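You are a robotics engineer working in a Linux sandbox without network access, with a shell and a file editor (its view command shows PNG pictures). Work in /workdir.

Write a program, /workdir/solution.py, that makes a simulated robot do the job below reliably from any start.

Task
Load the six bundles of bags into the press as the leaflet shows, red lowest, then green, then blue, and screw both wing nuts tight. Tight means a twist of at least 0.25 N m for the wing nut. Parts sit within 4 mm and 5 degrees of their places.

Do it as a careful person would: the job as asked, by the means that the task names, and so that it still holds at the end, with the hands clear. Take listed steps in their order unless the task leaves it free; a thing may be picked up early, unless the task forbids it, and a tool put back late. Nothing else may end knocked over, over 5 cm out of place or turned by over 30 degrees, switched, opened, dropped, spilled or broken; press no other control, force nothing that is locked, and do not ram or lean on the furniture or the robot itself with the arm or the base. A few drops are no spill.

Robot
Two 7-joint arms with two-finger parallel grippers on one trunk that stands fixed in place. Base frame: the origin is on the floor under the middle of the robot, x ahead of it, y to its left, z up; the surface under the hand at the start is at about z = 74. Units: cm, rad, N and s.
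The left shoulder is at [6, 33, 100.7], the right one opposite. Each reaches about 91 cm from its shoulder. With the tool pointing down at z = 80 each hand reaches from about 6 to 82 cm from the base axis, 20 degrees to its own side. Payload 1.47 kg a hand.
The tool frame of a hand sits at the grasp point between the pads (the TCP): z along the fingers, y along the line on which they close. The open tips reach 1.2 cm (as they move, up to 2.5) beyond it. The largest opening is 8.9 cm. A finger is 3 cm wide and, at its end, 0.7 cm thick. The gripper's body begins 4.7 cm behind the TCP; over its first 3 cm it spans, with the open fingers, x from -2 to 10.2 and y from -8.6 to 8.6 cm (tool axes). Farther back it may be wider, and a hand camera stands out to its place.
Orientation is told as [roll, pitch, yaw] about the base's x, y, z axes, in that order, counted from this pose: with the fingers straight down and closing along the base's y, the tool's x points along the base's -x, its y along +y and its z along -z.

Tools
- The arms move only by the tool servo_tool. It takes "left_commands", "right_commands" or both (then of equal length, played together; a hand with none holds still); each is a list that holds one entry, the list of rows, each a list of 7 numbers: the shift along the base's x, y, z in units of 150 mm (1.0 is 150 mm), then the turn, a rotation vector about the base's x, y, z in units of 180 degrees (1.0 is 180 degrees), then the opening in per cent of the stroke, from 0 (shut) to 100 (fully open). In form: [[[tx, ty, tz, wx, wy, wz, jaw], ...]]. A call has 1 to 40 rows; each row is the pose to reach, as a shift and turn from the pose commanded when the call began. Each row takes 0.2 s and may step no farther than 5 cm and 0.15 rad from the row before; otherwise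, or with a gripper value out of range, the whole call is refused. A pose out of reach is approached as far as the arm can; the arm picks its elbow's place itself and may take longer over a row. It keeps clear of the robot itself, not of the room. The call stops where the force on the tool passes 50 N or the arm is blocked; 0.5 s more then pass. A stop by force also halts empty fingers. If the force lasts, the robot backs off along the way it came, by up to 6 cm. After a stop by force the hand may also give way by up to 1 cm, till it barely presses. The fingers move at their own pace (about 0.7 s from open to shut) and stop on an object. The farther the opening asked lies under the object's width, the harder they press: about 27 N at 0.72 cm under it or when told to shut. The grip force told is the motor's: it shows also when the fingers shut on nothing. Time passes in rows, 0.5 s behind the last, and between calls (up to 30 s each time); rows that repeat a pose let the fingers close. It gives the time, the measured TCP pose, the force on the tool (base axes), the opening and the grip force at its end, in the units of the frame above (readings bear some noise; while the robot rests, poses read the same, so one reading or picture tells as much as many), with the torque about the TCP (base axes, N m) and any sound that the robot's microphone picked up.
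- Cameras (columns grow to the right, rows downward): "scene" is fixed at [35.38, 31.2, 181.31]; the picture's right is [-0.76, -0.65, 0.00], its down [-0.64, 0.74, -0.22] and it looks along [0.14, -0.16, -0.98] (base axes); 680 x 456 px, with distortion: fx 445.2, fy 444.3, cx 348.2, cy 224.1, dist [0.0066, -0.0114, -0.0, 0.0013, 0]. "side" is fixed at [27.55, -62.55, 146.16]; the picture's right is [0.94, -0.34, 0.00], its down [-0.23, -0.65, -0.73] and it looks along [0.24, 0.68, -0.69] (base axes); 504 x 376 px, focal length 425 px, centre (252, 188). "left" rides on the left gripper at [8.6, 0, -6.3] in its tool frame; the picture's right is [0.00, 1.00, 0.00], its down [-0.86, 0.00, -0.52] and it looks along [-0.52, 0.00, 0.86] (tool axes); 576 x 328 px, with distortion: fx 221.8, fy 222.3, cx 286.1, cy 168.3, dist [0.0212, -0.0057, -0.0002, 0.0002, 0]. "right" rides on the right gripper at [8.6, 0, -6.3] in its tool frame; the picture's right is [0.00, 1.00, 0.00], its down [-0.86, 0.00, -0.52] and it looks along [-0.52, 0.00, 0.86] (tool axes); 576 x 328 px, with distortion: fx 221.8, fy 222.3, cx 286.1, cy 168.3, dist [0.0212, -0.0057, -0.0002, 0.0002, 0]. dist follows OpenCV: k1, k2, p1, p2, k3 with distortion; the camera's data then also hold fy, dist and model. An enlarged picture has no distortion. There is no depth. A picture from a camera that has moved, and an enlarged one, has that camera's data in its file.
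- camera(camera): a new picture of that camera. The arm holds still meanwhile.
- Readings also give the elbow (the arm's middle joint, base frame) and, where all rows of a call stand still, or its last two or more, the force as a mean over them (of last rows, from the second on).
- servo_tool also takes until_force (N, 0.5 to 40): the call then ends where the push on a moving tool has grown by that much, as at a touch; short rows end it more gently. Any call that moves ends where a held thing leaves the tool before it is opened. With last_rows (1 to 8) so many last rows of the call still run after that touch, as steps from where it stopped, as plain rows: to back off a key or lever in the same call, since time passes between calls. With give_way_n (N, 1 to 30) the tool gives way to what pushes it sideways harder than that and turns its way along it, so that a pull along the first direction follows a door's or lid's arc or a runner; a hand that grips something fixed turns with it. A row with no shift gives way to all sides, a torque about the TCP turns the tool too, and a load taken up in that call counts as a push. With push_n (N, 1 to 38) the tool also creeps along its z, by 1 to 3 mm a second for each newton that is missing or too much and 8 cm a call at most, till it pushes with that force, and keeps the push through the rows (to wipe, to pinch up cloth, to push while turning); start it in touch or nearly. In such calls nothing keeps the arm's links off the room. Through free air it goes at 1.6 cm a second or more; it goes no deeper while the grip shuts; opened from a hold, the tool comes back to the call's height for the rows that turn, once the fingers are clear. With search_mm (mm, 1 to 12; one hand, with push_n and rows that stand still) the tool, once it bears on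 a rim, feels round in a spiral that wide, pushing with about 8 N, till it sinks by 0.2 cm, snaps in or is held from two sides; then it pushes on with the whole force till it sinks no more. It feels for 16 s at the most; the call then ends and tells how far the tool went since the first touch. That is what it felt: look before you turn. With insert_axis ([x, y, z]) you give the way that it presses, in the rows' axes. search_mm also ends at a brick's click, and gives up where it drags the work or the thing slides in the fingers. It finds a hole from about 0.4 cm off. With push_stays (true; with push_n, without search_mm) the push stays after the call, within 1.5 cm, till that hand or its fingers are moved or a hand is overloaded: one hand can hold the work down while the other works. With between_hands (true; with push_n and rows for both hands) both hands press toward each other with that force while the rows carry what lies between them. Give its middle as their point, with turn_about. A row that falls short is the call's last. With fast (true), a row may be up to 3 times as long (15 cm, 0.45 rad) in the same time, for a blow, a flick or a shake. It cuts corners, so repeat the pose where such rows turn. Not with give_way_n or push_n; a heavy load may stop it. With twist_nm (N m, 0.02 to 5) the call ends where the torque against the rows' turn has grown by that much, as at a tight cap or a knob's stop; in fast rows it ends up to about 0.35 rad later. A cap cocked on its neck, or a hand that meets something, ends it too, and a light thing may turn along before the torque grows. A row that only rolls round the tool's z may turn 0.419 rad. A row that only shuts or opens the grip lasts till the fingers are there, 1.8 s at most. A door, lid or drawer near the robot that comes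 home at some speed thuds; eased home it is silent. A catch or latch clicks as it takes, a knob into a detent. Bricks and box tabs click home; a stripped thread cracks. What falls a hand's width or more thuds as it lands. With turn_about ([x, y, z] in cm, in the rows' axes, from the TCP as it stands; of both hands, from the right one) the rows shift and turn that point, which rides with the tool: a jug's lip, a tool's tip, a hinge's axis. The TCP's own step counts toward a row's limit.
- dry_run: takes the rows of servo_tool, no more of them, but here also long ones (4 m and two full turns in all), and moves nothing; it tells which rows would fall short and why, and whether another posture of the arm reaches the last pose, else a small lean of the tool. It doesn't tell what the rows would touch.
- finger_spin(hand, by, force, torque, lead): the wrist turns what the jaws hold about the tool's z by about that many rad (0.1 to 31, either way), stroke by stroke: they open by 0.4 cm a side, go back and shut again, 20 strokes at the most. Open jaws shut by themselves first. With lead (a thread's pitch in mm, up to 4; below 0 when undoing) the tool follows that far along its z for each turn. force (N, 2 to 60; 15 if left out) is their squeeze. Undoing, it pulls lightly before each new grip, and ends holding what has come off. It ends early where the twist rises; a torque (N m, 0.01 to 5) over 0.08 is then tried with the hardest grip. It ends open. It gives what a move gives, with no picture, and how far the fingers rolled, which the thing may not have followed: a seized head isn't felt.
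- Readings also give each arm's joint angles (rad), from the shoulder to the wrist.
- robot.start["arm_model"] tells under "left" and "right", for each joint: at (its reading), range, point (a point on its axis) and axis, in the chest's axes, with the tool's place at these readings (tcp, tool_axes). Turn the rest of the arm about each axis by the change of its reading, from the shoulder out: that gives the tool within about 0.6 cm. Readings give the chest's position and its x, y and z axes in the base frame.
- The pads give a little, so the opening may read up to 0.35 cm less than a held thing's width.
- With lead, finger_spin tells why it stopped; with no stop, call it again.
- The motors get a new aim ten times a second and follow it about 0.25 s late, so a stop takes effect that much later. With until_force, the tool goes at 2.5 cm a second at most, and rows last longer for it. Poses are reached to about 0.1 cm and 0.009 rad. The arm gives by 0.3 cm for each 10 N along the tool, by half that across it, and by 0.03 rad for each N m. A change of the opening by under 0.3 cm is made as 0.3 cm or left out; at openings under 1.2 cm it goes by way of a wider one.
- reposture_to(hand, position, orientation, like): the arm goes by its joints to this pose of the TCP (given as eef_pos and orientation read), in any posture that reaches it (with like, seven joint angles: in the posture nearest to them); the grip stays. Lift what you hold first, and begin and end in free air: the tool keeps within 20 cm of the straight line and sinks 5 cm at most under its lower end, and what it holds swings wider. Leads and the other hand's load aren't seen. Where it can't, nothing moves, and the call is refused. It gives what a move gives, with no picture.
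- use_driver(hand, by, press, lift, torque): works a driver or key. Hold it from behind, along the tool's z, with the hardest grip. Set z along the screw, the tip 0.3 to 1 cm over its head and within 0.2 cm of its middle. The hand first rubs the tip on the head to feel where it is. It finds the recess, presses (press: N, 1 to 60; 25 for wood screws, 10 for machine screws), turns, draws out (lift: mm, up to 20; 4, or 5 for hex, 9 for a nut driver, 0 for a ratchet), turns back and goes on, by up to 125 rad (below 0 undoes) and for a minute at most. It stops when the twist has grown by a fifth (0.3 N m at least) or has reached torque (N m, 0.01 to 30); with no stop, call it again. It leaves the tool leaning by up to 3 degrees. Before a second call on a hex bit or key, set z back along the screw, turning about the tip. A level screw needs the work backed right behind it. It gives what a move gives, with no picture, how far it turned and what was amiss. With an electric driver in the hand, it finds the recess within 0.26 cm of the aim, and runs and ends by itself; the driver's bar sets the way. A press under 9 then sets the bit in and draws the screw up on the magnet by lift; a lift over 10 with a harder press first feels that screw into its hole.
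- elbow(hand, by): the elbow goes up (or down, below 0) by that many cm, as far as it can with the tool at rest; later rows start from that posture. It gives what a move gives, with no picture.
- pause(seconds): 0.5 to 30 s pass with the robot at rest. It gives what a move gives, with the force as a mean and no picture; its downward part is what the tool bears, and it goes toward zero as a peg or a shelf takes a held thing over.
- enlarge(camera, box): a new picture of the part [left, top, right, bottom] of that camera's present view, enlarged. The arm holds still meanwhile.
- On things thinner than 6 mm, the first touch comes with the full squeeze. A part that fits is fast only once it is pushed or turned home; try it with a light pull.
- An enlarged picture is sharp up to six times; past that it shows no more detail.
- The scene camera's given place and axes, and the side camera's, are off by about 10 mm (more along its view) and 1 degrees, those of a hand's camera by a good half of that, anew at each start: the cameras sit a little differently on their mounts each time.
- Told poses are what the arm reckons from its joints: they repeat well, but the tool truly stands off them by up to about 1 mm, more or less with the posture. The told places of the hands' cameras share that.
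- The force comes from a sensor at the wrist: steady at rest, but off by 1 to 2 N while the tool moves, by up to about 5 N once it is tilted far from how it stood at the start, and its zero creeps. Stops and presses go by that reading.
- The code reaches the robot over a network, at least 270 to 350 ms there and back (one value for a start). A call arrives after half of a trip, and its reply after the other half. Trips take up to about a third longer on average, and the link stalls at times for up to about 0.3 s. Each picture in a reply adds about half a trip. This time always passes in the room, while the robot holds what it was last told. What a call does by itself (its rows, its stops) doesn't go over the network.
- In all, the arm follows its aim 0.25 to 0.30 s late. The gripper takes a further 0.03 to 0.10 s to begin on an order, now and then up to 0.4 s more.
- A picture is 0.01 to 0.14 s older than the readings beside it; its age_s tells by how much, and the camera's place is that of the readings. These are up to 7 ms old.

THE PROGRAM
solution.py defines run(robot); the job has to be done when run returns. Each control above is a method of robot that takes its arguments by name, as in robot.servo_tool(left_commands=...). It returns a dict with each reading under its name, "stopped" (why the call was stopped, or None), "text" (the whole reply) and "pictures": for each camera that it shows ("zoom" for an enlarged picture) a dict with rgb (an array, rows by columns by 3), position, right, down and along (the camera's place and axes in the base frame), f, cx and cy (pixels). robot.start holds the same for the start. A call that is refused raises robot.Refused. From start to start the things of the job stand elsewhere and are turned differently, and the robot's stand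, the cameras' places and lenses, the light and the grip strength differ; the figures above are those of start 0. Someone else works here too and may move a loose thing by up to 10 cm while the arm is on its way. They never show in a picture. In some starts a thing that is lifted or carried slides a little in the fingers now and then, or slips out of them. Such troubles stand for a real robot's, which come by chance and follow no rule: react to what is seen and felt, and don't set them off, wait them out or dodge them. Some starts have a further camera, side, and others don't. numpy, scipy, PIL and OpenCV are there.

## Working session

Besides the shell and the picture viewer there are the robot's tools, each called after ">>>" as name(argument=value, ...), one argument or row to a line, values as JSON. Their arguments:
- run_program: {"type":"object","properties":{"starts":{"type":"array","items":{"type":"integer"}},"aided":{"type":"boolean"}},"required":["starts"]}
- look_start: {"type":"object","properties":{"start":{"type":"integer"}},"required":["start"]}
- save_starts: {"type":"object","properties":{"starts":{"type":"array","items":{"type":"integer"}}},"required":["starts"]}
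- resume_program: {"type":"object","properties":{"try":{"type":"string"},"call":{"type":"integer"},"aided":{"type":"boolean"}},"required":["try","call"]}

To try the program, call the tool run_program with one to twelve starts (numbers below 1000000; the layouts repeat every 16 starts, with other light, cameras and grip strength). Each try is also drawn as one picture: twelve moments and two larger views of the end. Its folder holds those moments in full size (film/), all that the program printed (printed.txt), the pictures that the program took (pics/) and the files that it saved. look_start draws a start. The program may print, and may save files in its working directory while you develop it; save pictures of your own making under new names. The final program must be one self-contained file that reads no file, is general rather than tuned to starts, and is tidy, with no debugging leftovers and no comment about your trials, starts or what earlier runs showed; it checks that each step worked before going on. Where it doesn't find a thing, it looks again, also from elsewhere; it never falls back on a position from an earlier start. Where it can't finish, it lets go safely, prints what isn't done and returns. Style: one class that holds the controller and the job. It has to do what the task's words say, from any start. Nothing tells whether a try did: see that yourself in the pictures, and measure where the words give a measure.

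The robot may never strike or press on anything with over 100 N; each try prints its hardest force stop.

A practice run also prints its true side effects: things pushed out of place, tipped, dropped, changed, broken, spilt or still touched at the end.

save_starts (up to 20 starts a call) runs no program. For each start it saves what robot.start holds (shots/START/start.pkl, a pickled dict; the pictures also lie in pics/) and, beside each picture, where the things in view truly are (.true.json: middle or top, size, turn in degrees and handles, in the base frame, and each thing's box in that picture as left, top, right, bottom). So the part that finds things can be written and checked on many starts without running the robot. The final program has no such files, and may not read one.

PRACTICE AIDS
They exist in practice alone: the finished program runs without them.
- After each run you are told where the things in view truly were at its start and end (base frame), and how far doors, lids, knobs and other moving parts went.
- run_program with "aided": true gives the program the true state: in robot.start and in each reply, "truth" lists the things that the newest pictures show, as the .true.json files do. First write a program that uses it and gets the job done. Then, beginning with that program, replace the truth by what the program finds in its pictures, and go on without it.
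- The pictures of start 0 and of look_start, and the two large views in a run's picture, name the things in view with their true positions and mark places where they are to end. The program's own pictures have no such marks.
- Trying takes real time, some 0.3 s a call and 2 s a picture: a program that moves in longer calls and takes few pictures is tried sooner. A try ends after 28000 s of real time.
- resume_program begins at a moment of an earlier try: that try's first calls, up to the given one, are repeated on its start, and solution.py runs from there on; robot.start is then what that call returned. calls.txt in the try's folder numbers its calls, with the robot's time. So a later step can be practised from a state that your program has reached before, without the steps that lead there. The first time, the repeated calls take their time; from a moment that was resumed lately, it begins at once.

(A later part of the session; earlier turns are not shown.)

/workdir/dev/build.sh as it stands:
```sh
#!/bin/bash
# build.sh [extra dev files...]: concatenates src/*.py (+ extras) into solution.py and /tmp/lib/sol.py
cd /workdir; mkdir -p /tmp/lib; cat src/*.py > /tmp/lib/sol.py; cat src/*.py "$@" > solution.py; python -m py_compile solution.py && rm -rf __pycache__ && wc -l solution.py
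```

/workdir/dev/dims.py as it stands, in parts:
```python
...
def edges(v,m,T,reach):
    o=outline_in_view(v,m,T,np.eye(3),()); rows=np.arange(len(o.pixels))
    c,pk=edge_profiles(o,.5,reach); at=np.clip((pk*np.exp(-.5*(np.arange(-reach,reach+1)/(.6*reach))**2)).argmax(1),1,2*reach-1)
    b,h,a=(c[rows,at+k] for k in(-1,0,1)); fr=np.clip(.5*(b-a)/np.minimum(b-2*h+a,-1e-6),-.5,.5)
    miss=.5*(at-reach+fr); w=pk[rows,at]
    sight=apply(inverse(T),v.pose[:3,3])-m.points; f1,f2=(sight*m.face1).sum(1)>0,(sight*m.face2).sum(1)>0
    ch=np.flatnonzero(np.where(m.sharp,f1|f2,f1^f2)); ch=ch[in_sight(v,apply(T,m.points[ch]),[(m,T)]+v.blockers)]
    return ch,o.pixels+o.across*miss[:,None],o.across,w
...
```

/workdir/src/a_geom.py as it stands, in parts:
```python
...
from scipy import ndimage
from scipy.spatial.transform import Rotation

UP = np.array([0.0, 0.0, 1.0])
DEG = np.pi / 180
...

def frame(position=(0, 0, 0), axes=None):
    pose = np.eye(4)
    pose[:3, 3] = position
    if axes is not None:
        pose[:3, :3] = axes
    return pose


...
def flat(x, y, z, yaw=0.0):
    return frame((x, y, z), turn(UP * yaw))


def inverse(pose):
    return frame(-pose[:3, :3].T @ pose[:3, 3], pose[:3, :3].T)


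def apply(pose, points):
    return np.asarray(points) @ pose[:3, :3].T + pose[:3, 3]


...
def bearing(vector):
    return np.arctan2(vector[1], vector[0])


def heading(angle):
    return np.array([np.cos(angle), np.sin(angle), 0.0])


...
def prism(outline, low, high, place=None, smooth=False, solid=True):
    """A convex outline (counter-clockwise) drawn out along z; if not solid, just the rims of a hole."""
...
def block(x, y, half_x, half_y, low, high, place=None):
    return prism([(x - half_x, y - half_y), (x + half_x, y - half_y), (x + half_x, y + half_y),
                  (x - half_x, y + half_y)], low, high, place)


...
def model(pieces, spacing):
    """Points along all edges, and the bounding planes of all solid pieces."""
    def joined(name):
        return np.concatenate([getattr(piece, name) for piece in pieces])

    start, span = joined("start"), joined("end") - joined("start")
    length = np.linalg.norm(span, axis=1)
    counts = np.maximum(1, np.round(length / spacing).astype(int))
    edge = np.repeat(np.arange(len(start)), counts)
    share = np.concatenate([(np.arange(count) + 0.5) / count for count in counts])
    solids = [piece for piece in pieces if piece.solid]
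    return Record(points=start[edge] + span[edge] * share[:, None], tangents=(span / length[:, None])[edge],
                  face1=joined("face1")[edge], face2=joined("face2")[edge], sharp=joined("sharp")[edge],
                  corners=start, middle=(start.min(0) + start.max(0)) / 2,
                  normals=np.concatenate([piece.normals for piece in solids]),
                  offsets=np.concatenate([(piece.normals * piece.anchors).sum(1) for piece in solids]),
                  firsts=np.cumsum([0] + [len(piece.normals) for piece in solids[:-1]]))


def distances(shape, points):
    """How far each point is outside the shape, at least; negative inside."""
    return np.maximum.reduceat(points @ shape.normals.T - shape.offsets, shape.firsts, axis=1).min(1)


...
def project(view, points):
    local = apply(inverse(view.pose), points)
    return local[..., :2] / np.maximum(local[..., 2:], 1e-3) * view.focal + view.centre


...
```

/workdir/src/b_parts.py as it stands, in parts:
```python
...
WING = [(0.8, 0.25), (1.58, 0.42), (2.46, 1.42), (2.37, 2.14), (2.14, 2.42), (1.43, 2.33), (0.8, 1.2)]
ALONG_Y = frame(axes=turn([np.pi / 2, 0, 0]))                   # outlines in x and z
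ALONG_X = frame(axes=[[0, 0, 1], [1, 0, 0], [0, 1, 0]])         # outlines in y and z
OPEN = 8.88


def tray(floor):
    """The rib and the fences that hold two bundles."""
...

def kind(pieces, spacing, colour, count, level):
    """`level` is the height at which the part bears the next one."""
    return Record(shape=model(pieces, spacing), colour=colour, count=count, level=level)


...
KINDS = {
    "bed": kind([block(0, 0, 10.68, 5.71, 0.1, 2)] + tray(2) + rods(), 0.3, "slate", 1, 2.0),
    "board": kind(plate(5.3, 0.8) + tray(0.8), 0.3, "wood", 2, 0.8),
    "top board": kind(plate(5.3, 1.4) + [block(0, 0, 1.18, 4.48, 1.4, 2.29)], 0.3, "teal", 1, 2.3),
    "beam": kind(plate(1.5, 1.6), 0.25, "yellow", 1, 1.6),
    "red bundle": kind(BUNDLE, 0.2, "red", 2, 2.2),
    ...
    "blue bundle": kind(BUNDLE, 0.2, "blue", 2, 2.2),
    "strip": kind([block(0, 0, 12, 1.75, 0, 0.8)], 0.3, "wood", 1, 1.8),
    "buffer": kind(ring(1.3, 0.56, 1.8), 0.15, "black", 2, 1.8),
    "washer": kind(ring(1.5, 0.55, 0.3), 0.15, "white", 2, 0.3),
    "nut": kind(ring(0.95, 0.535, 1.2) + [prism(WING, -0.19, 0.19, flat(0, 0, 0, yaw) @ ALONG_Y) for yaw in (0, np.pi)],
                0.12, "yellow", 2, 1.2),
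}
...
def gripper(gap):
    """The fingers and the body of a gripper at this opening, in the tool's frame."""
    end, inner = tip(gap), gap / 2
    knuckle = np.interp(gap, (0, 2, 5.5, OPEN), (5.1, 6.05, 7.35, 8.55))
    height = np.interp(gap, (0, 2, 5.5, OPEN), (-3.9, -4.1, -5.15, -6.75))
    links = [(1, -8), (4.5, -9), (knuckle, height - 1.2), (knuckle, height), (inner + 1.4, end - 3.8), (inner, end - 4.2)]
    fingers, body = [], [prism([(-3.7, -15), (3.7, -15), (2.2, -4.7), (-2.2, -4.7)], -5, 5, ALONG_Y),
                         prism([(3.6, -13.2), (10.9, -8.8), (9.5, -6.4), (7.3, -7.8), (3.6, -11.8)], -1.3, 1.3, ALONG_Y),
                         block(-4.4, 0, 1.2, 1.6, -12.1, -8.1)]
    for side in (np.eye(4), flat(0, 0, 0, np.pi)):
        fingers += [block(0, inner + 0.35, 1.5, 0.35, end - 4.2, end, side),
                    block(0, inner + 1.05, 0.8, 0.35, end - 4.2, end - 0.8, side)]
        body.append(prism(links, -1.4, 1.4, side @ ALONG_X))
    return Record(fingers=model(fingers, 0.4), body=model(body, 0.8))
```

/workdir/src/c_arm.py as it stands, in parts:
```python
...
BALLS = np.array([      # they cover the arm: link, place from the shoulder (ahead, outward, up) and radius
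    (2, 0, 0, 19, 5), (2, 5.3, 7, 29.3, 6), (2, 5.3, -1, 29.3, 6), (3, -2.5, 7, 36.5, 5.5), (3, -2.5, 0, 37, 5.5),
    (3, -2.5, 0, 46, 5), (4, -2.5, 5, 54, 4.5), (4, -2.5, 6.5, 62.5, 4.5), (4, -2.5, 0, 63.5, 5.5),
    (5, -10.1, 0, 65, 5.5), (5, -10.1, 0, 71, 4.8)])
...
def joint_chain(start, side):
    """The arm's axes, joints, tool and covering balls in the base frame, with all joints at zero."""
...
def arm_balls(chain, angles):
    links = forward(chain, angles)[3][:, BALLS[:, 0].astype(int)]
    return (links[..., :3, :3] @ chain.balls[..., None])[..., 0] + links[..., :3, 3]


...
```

View /tmp/a.png

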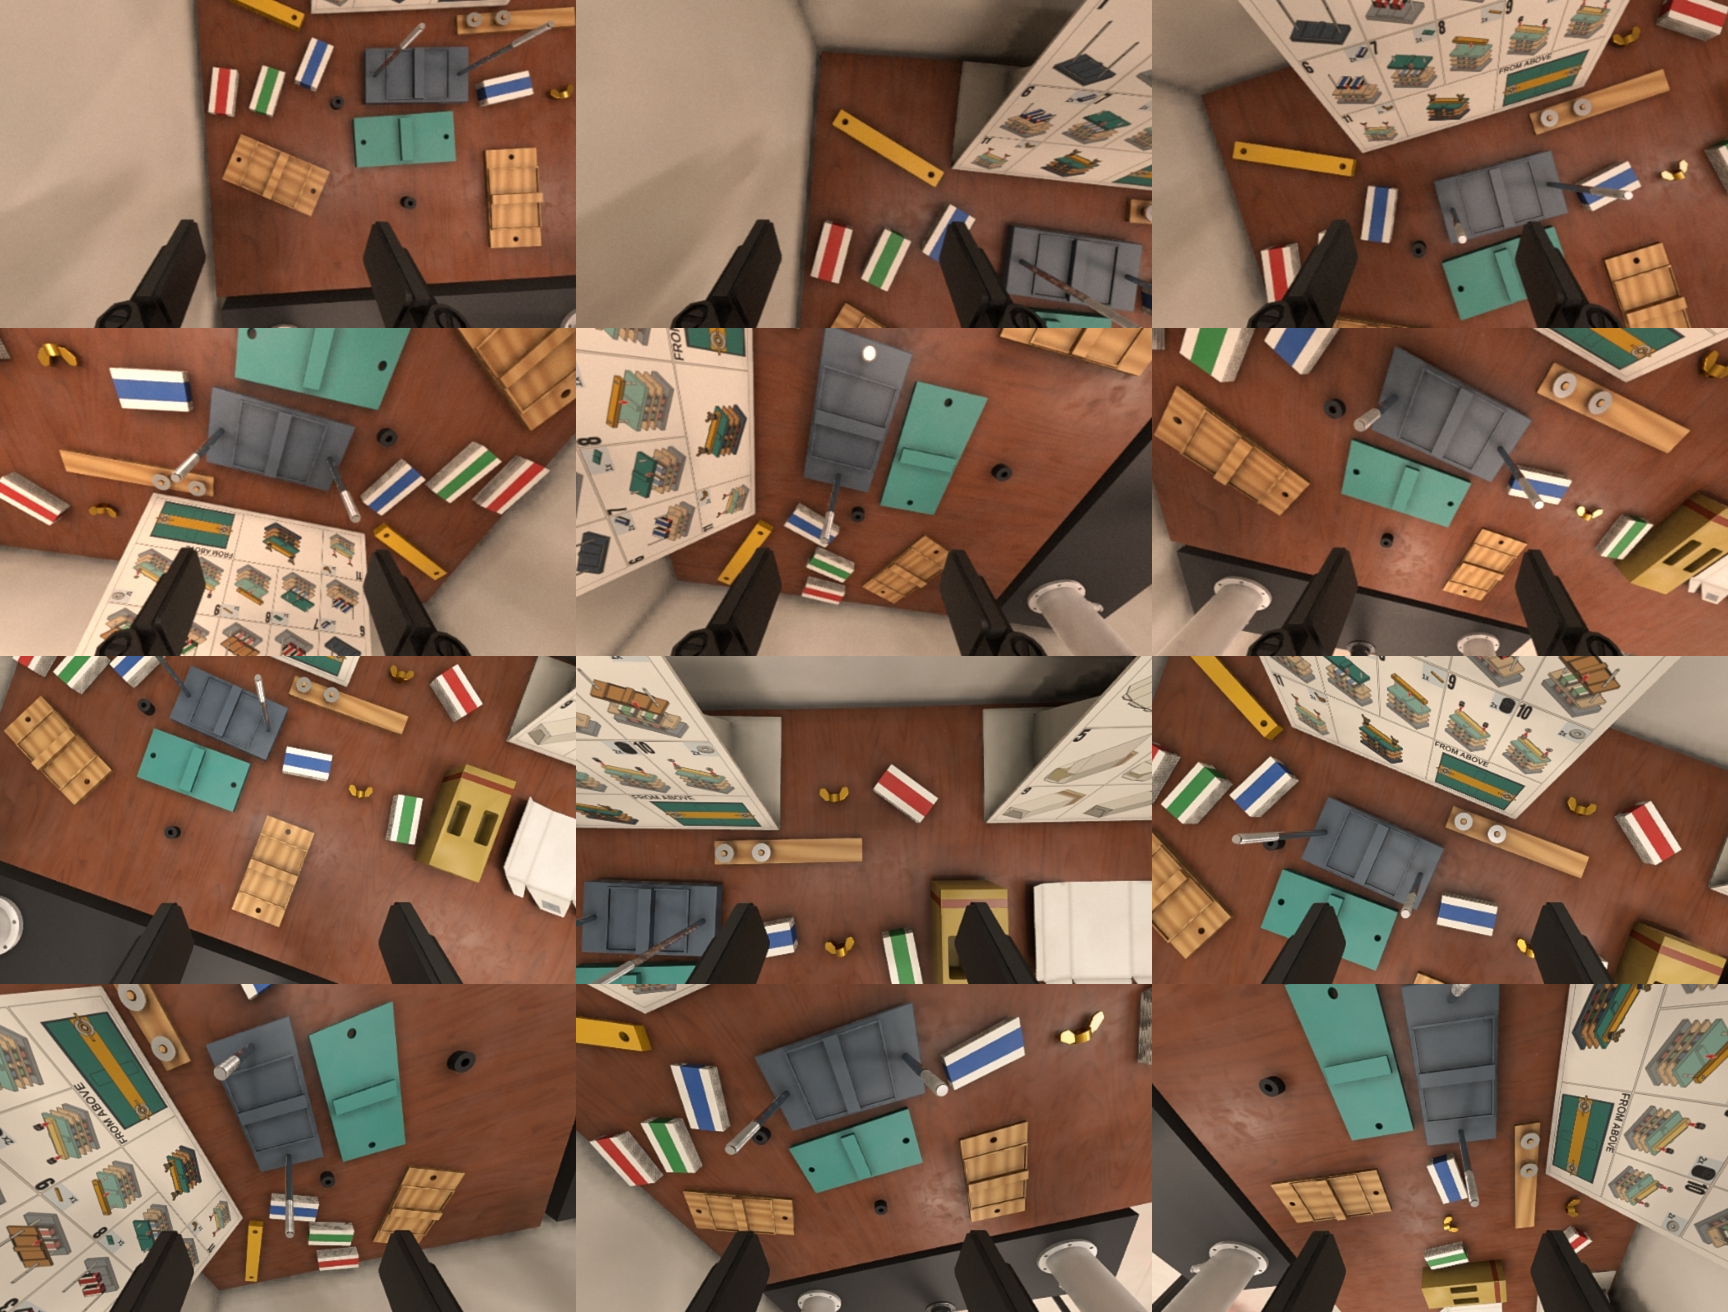

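```bash
cd /workdir && python - <<'E'
s=open('src/a_geom.py').read()
s=s.replace("corners=start, middle=(start.min(0) + start.max(0)) / 2,","hulls=[piece.start for piece in solids], middle=(start.min(0) + start.max(0)) / 2,\n                  radius=np.linalg.norm(np.ptp(start, axis=0)) / 2,")
open('src/a_geom.py','w').write(s)
s=open('src/b_parts.py').read()
a=s.index('    fingers, body = [], ['); 
s=s[:a]+'''    fingers, linkage = [], []
    for side in (np.eye(4), flat(0, 0, 0, np.pi)):
        fingers += [block(0, inner + 0.35, 1.5, 0.35, end - 4.2, end, side),
                    block(0, inner + 1.05, 0.8, 0.35, end - 4.2, end - 0.8, side)]
        linkage.append(prism(links, -1.4, 1.4, side @ ALONG_X))
    body = [prism([(-3.7, -15), (3.7, -15), (2.2, -4.7), (-2.2, -4.7)], -5, 5, ALONG_Y),
            prism([(3.6, -13.2), (10.9, -8.8), (9.5, -6.4), (7.3, -7.8), (3.6, -11.8)], -1.3, 1.3, ALONG_Y),
            block(-4.4, 0, 1.2, 1.6, -12.1, -8.1)]
    return Record(fingers=model(fingers, 0.4), body=model(body + linkage, 0.8), in_view=model(fingers + linkage, 5))
'''
s=s.replace('''def kind(pieces, spacing, colour, count, level):
    """`level` is the height at which the part bears the next one."""
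    return Record(shape=model(pieces, spacing), colour=colour, count=count, level=level)
''','''def kind(pieces, spacing, colour, count, level):
    """`level` is the height of the face that bears the next part."""
    return Record(shape=model(pieces, spacing), colour=colour, count=count, level=level)
''')
s=s.replace('"wood", 1, 1.8),','"wood", 1, 0.8),').replace('''[prism(WING, -0.19, 0.19, flat(0, 0, 0, yaw) @ ALONG_Y) for yaw in (0, np.pi)],
                0.12, "yellow", 2, 1.2)''','''[prism(WING, -0.19, 0.19, flat(0, 0, 0, yaw) @ ALONG_Y) for yaw in (0, np.pi)],
                0.12, "brass", 2, 1.2)''')
s=s.replace("OPEN = 8.88\n","OPEN = 8.88\nUPRIGHT = np.eye(4)\nON_ITS_SIDE = {\"nut\": frame((0, 1.2, 0.95)) @ ALONG_Y, \"buffer\": frame((0, 0.9, 1.3)) @ ALONG_Y}\n")
open('src/b_parts.py','w').write(s)
E
cat > src/d_see.py <<'E'


# ---------------------------------------------------------------- finding things by colour

CELL = 0.25
TABLE_RGB = np.array([125, 78, 58])
COLOURS = {             # ranges of hue (degrees), saturation and value, once the table has its usual colour
    "table": ((7, 24.5), (0.2, 0.76), (25, 255)),
    "wood": ((24.5, 50), (0.25, 0.68), (85, 255)),
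    "yellow": ((28, 62), (0.55, 1), (90, 255)),
    "brass": ((22, 62), (0.66, 1), (50, 255)),
    "glare": ((0, 360), (0, 1), (225, 255)),
    "red": ((-20, 9), (0.48, 1), (70, 255)),
    "green": ((95, 152), (0.3, 1), (50, 255)),
    "teal": ((150, 195), (0.22, 1), (60, 255)),
    "blue": ((205, 245), (0.42, 1), (60, 255)),
    "slate": ((175, 265), (0.05, 0.42), (45, 200)),
    "black": ((0, 360), (0, 0.3), (0, 88)),
    "white": ((0, 360), (0, 0.24), (95, 255)),
}


def colour_gain(rgb):
    """The factors for red, green and blue that give the table in this picture its usual colour."""
    pixels = rgb.reshape(-1, 3).astype(float)
    red, green, blue = pixels.T
    table = (red > 1.3 * green) & (red < 2.3 * green) & (green > 0.95 * blue) & (green < 1.7 * blue) & (red > 35)
    return TABLE_RGB / np.median(pixels[table], 0) if table.mean() > 0.02 else np.ones(3)


def camera_pose(picture):
    axes = np.c_[picture["right"], picture["down"], picture["along"]]
    return frame(picture["position"], Rotation.from_matrix(axes).as_matrix())


def make_view(picture, pose, gain, blockers=()):
    """A picture without distortion, with its camera's pose and the (shape, pose) things that block its sight."""
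    rgb, focal = picture["rgb"], np.array([picture["f"], picture.get("fy", picture["f"])])
    centre = np.array([picture["cx"], picture["cy"]]) - 0.5
    if picture.get("dist") is not None:
        lens = np.array([[focal[0], 0, centre[0]], [0, focal[1], centre[1]], [0, 0, 1]])
        maps = cv2.initUndistortRectifyMap(lens, np.array(picture["dist"], float), None, lens, rgb.shape[1::-1], cv2.CV_32FC1)
        rgb = cv2.remap(rgb, *maps, cv2.INTER_CUBIC, borderMode=cv2.BORDER_REPLICATE)
    balanced = np.where(rgb > 250, 255, np.minimum(cv2.GaussianBlur(rgb, (0, 0), 0.6) * gain, 255))
    hue, saturation, value = cv2.split(cv2.cvtColor(balanced.astype(np.float32), cv2.COLOR_RGB2HSV))
    masks = {name: ((hue - hues[0]) % 360 <= hues[1] - hues[0]) & (saturation >= saturations[0])
             & (saturation <= saturations[1]) & (value >= values[0]) & (value <= values[1])
             for name, (hues, saturations, values) in COLOURS.items()}
    masks["brass"] |= masks["glare"] & ndimage.binary_dilation(masks["brass"], iterations=int(focal[0] / 40))
    masks["ground"] = masks["table"] | masks["wood"]
    return Record(rgb=rgb, focal=focal, centre=centre, pose=pose, masks=masks, blockers=list(blockers))


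def covered(view, things, margin):
    """The pixels within `margin` of any of the (shape, pose) things."""
    mask = np.zeros(view.rgb.shape[:2], np.uint8)
    for shape, pose in things:
        for corners in shape.hulls:
            corners = apply(pose, corners)
            depth = apply(inverse(view.pose), corners)[:, 2]
            if (depth > 1).sum() > 2:
                hull = cv2.convexHull(project(view, corners[depth > 1]).round().astype(np.int32))
                cv2.fillConvexPoly(mask, hull, 1)
                cv2.polylines(mask, [hull], True, 1, int(np.clip(2 * margin * view.focal[0] / depth.max(), 1, 60)))
    return mask > 0


def sampled(view, mask, points):
    return cv2.remap(mask.astype(np.float32), project(view, points).astype(np.float32), None, cv2.INTER_LINEAR)


def level_grid(low, high, z, cell):
    x, y = np.meshgrid(np.arange(low[0], high[0], cell), np.arange(low[1], high[1], cell), indexing="ij")
    return np.dstack([x, y, np.full(x.shape, z)])


def from_above(views, names, grid):
    """How much each cell has each colour, mostly by the view that looks straightest down on it."""
    sums, total = dict.fromkeys(names, 0), 1e-9
    for view in views:
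        ray = view.pose[:3, 3] - grid
        weight = sampled(view, ~covered(view, view.blockers, 0.3), grid) * (ray[..., 2] / np.linalg.norm(ray, axis=2)) ** 10
        total = total + weight
        for name in sums:
            sums[name] = sums[name] + weight * sampled(view, view.masks[name], grid)
    return {name: (sums[name] / total).astype(np.float32) for name in names}


@lru_cache(None)
def stencils(name, lying, yaw):
    """Weights over the cells in and around a part: where its colour is, its rim, and a bundle's white flanks."""
    shape, rest = KINDS[name].shape, ON_ITS_SIDE[name] if lying else UPRIGHT
    corners = apply(rest, shape.hulls[0])
    size = np.ceil(min(shape.radius + 1.5, 14) / CELL) * CELL
    grid = level_grid((-size, -size), (size + CELL / 2,) * 2, 0, CELL)
    local = apply(flat(0, 0, 0, -yaw), grid.reshape(-1, 3))
    depth = np.min([distances(shape, apply(inverse(rest), local + UP * z)) if name == "nut" else
                    np.where(cv2_inside(corners, local), -1, 1) for z in ((0.95,) if lying else (0.6, 1.5))], 0)
    inside = (depth < 0).reshape(grid.shape[:2])
    away = ndimage.distance_transform_edt(~inside) * CELL
    band = (np.abs(local[:, 0]) < 1.25).reshape(inside.shape)
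    bore = (np.hypot(local[:, 0], local[:, 1]) < 0.6).reshape(inside.shape)
    regions = [inside & band, (away > 0.3) & (away < 1.3), inside & ~band] if "bundle" in name else \
        [inside & ~(bore & (not lying)), (away > 0.3) & (away < 1.3)]
    return [region.astype(np.float32) / region.sum() for region in regions]


def cv2_inside(corners, points):
    return Delaunay(corners[:, :2], qhull_options="QJ").find_simplex(points[:, :2]) >= 0


def spot(views, name, floor, low, high, lying=False):
    """Where, between two corners, such a part may rest at this height: (score, pose), the best first."""
    part, rest = KINDS[name], ON_ITS_SIDE[name] if lying else UPRIGHT
    margin = min(part.shape.radius, 12.5) + 1.5
    grid = level_grid(np.subtract(low[:2], margin), np.add(high[:2], margin), floor + part.level, CELL)
    maps = from_above(views, (part.colour, "white", "ground"), grid)
    turns = 1 if name in ("buffer", "washer") and not lying else 36
    yaws = np.arange(turns) / turns * (2 * np.pi if name == "nut" and lying else np.pi)
    scores = []
    for yaw in yaws:
        inside, rim, *flanks = stencils(name, lying, yaw)
        score = cv2.filter2D(maps[part.colour], -1, inside) * (1 - cv2.filter2D(maps[part.colour], -1, rim))
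        if flanks:
            score *= np.minimum(1, 0.3 + cv2.filter2D(maps["white"], -1, flanks[0]))
        elif part.shape.radius < 4:
            score *= np.minimum(1, 0.4 + cv2.filter2D(maps["ground"], -1, rim))
        scores.append(score)
    best, which = np.max(scores, 0), np.argmax(scores, 0)
    best[((grid[..., :2] < low[:2]) | (grid[..., :2] > high[:2])).any(2)] = 0
    found = []
    while best.max() > 0.25 and len(found) < 6:
        cell = np.unravel_index(best.argmax(), best.shape)
        place = flat(*grid[cell][:2], floor, yaws[which[cell]])
        found.append((float(best[cell]), place @ rest))
        extent = np.abs(apply(rest, part.shape.points)).max(0)[:2]
        best[(np.abs(apply(inverse(place), grid)[..., :2]) < extent + 0.8 * extent.min()).all(2)] = 0
    return found


# ---------------------------------------------------------------- the room

ROOM_LOW, ROOM_HIGH = np.array([10, -90]), np.array([116, 90])


def table_edges(views, z):
    """The table's far, left, right and near edge, as rows of outward normal and offset."""
    grid = level_grid(ROOM_LOW, ROOM_HIGH, z, 0.5)
    seen = np.max([sampled(view, view.masks["table"], grid) for view in views], 0) > 0.5
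    labels, _ = ndimage.label(ndimage.binary_opening(seen, np.ones((4, 4))))
    sizes = np.bincount(labels[labels > 0])
    points = grid[(labels > 0) & (sizes[labels] > 0.02 * sizes.max())]
    middle = points.mean(0)
    askew = min(np.arange(-20, 20, 0.25) * DEG, key=lambda angle: ((points - middle) @ heading(angle + np.pi / 2)).max())
    normals = [heading(askew + quarter * np.pi / 2) for quarter in (0, 1, 3, 2)]
    return np.array([[*normal, (points @ normal).max()] for normal in normals])


def clutter_field(views, things, edges, z):
    """Each 1 cm cube's distance to whatever else stands on the table: free is what a ray to the table passes."""
    grid = level_grid(ROOM_LOW, ROOM_HIGH, z, 1.0)
    free = np.zeros((*grid.shape[:2], 70), bool)
    for view in views:
        table = ndimage.binary_opening(view.masks["table"], np.ones((4, 4)))
        clear = (table | covered(view, things, 0.9)) & ~covered(view, view.blockers, 0.3)
        for height in range(min(40, int(view.pose[2, 3] - z - 3))):
            free[..., height] |= sampled(view, clear, grid + UP * height) > 0.5
    heights = np.where(free.any(2), free.argmax(2), 45)
    heights[(grid @ edges[:, :3].T > edges[:, 3] - 2).any(2)] = 0
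    heights = ndimage.grey_opening(heights, (3, 3))
    solid = np.arange(70) < heights[..., None]
    return ndimage.distance_transform_edt(~solid) - 0.5 if solid.any() else np.full(solid.shape, 99.0)
E
sed -i 's/^from scipy.spatial.transform import Rotation/from scipy.spatial import Delaunay\nfrom scipy.spatial.transform import Rotation/' src/a_geom.py
dev/build.sh; cd dev; cat > w1.py <<'E'
from util import *
for s in list(range(16)):
    S=pickle.load(open(f'../shots/{s}/start.pkl','rb'))
    V=[make_view(p,camera_pose(p),colour_gain(p['rgb'])) for p in S['pictures'].values()]
    e=table_edges(V,74); ch=joint_chain(S,'left'); q=np.array([S['left_joint angles']])
    wall=lambda q,e=e:(e[1,3]-arm_balls(ch,np.array(q))@e[1,:3]-BALLS[:,4]).min(1)
    th=[t for f in glob.glob(f'../shots/{s}/pics/*.true.json') for t in json.load(open(f))['things']]
    near=min(th,key=lambda t:e[1,3]-e[1,:3]@t['centre'])
    print(s,np.degrees(bearing(e[0])).round(1),e[:,3].round(1),[table_edges([v],74)[1,3].round(1) for v in V],'arm',wall(q).round(1),near['name'],(e[1,3]-e[1,:3]@near['centre']).round(1),near['yaw'])
    if s==1:
        b=np.array([[0.614,-0.302,-0.234,2.169,-0.049,1.267,-2.344],[0.478,-0.312,-0.117,2.182,-0.014,1.25,-2.255]]); print('blocked',wall(b))
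        q0=np.array(pickle.load(open('../runs/008_start17/data.pkl','rb'))['start']['left_joint angles']); print(q0,(b[0]-q0)/(np.array([-.157,-.893,0,2.352,0,1.682,-.156])-q0),(b[1]-b[0])/(np.array([.075,-.827,0,2.477,0,.95,0])-b[0]))
E
python w1.py | sed 's/np.float64//g'
```

```text
619 solution.py
0 0.0 [100.   53.   85.5 -19. ] [(51.9), (30.6), (53.3), (52.4)] arm [1.9] red banded bundle 5.4 90.0
1 0.5 [100.8  47.2  89.2 -17.6] [(44.6), (26.4), (47.0), (47.2)] arm [-0.3] blue banded bundle 3.5 90.0
blocked [-1.421 -0.695]
[ 0.691 -0.215 -0.236  2.14  -0.052  1.211 -2.662] [0.091 0.128 0.008 0.137 0.058 0.119 0.127] [0.252 0.019 0.5   0.042 0.714 0.054 0.038]
2 0.0 [101.   58.   90.  -18.5] [(57.5), (33.7), (58.0), (57.2)] arm [1.4] red banded bundle 6.8 -68.0
3 1.2 [101.5  46.3  90.8 -18.1] [(46.8), (19.0), (48.6), (45.4)] arm [-0.1] red banded bundle 5.4 -100.0
4 -1.2 [100.3  53.7  88.4 -16.8] [(53.7), (18.4), (47.8), (47.0)] arm [6.1] red banded bundle 11.7 -54.0
5 -0.8 [102.6  48.5  85.9 -18. ] [(48.4), (19.9), (47.0), (45.6)] arm [0.7] red banded bundle 9.5 -79.0
6 1.0 [100.3  47.3  91.3 -16.9] [(46.5), (19.9), (47.3), (46.3)] arm [0.3] red banded bundle 9.6 -30.0
7 3.0 [103.3  45.5  94.  -15.8] [(47.0), (20.9), (46.5), (46.7)] arm [-0.9] green banded bundle 7.6 109.0
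8 0.0 [100.   60.5  90.  -17.5] [(57.8), (25.3), (57.0), (60.5)] arm [4.5] red banded bundle 9.2 -160.0
9 -0.5 [102.5  50.4  89.4 -18.2] [(50.4), (20.6), (47.5), (46.0)] arm [6.3] red banded bundle 12.7 101.0
10 0.5 [101.   52.8  90.3 -17.7] [(45.0), (17.1), (47.6), (52.8)] arm [5.8] red banded bundle 14.2 -155.0
11 -1.0 [ 99.9  49.7  84.7 -16.6] [(49.7), (25.4), (48.0), (45.8)] arm [2.4] red banded bundle 8.8 -98.0
12 -0.5 [102.9  53.4  82.3 -17.8] [(51.5), (24.0), (52.5), (53.5)] arm [3.3] red banded bundle 8.7 -71.0
13 5.5 [103.3  43.4  91.  -13.1] [(44.5), (23.2), (46.5), (44.5)] arm [-2.6] green banded bundle 12.1 -5.0
14 0.0 [101.  57.  85. -18.] [(54.8), (30.8), (57.0), (56.0)] arm [2.6] red banded bundle 8.6 -65.0
15 1.5 [102.7  47.2  92.1 -16.7] [(46.5), (20.5), (47.5), (60.8)] arm [0.6] press beam 11.7 -23.0
```

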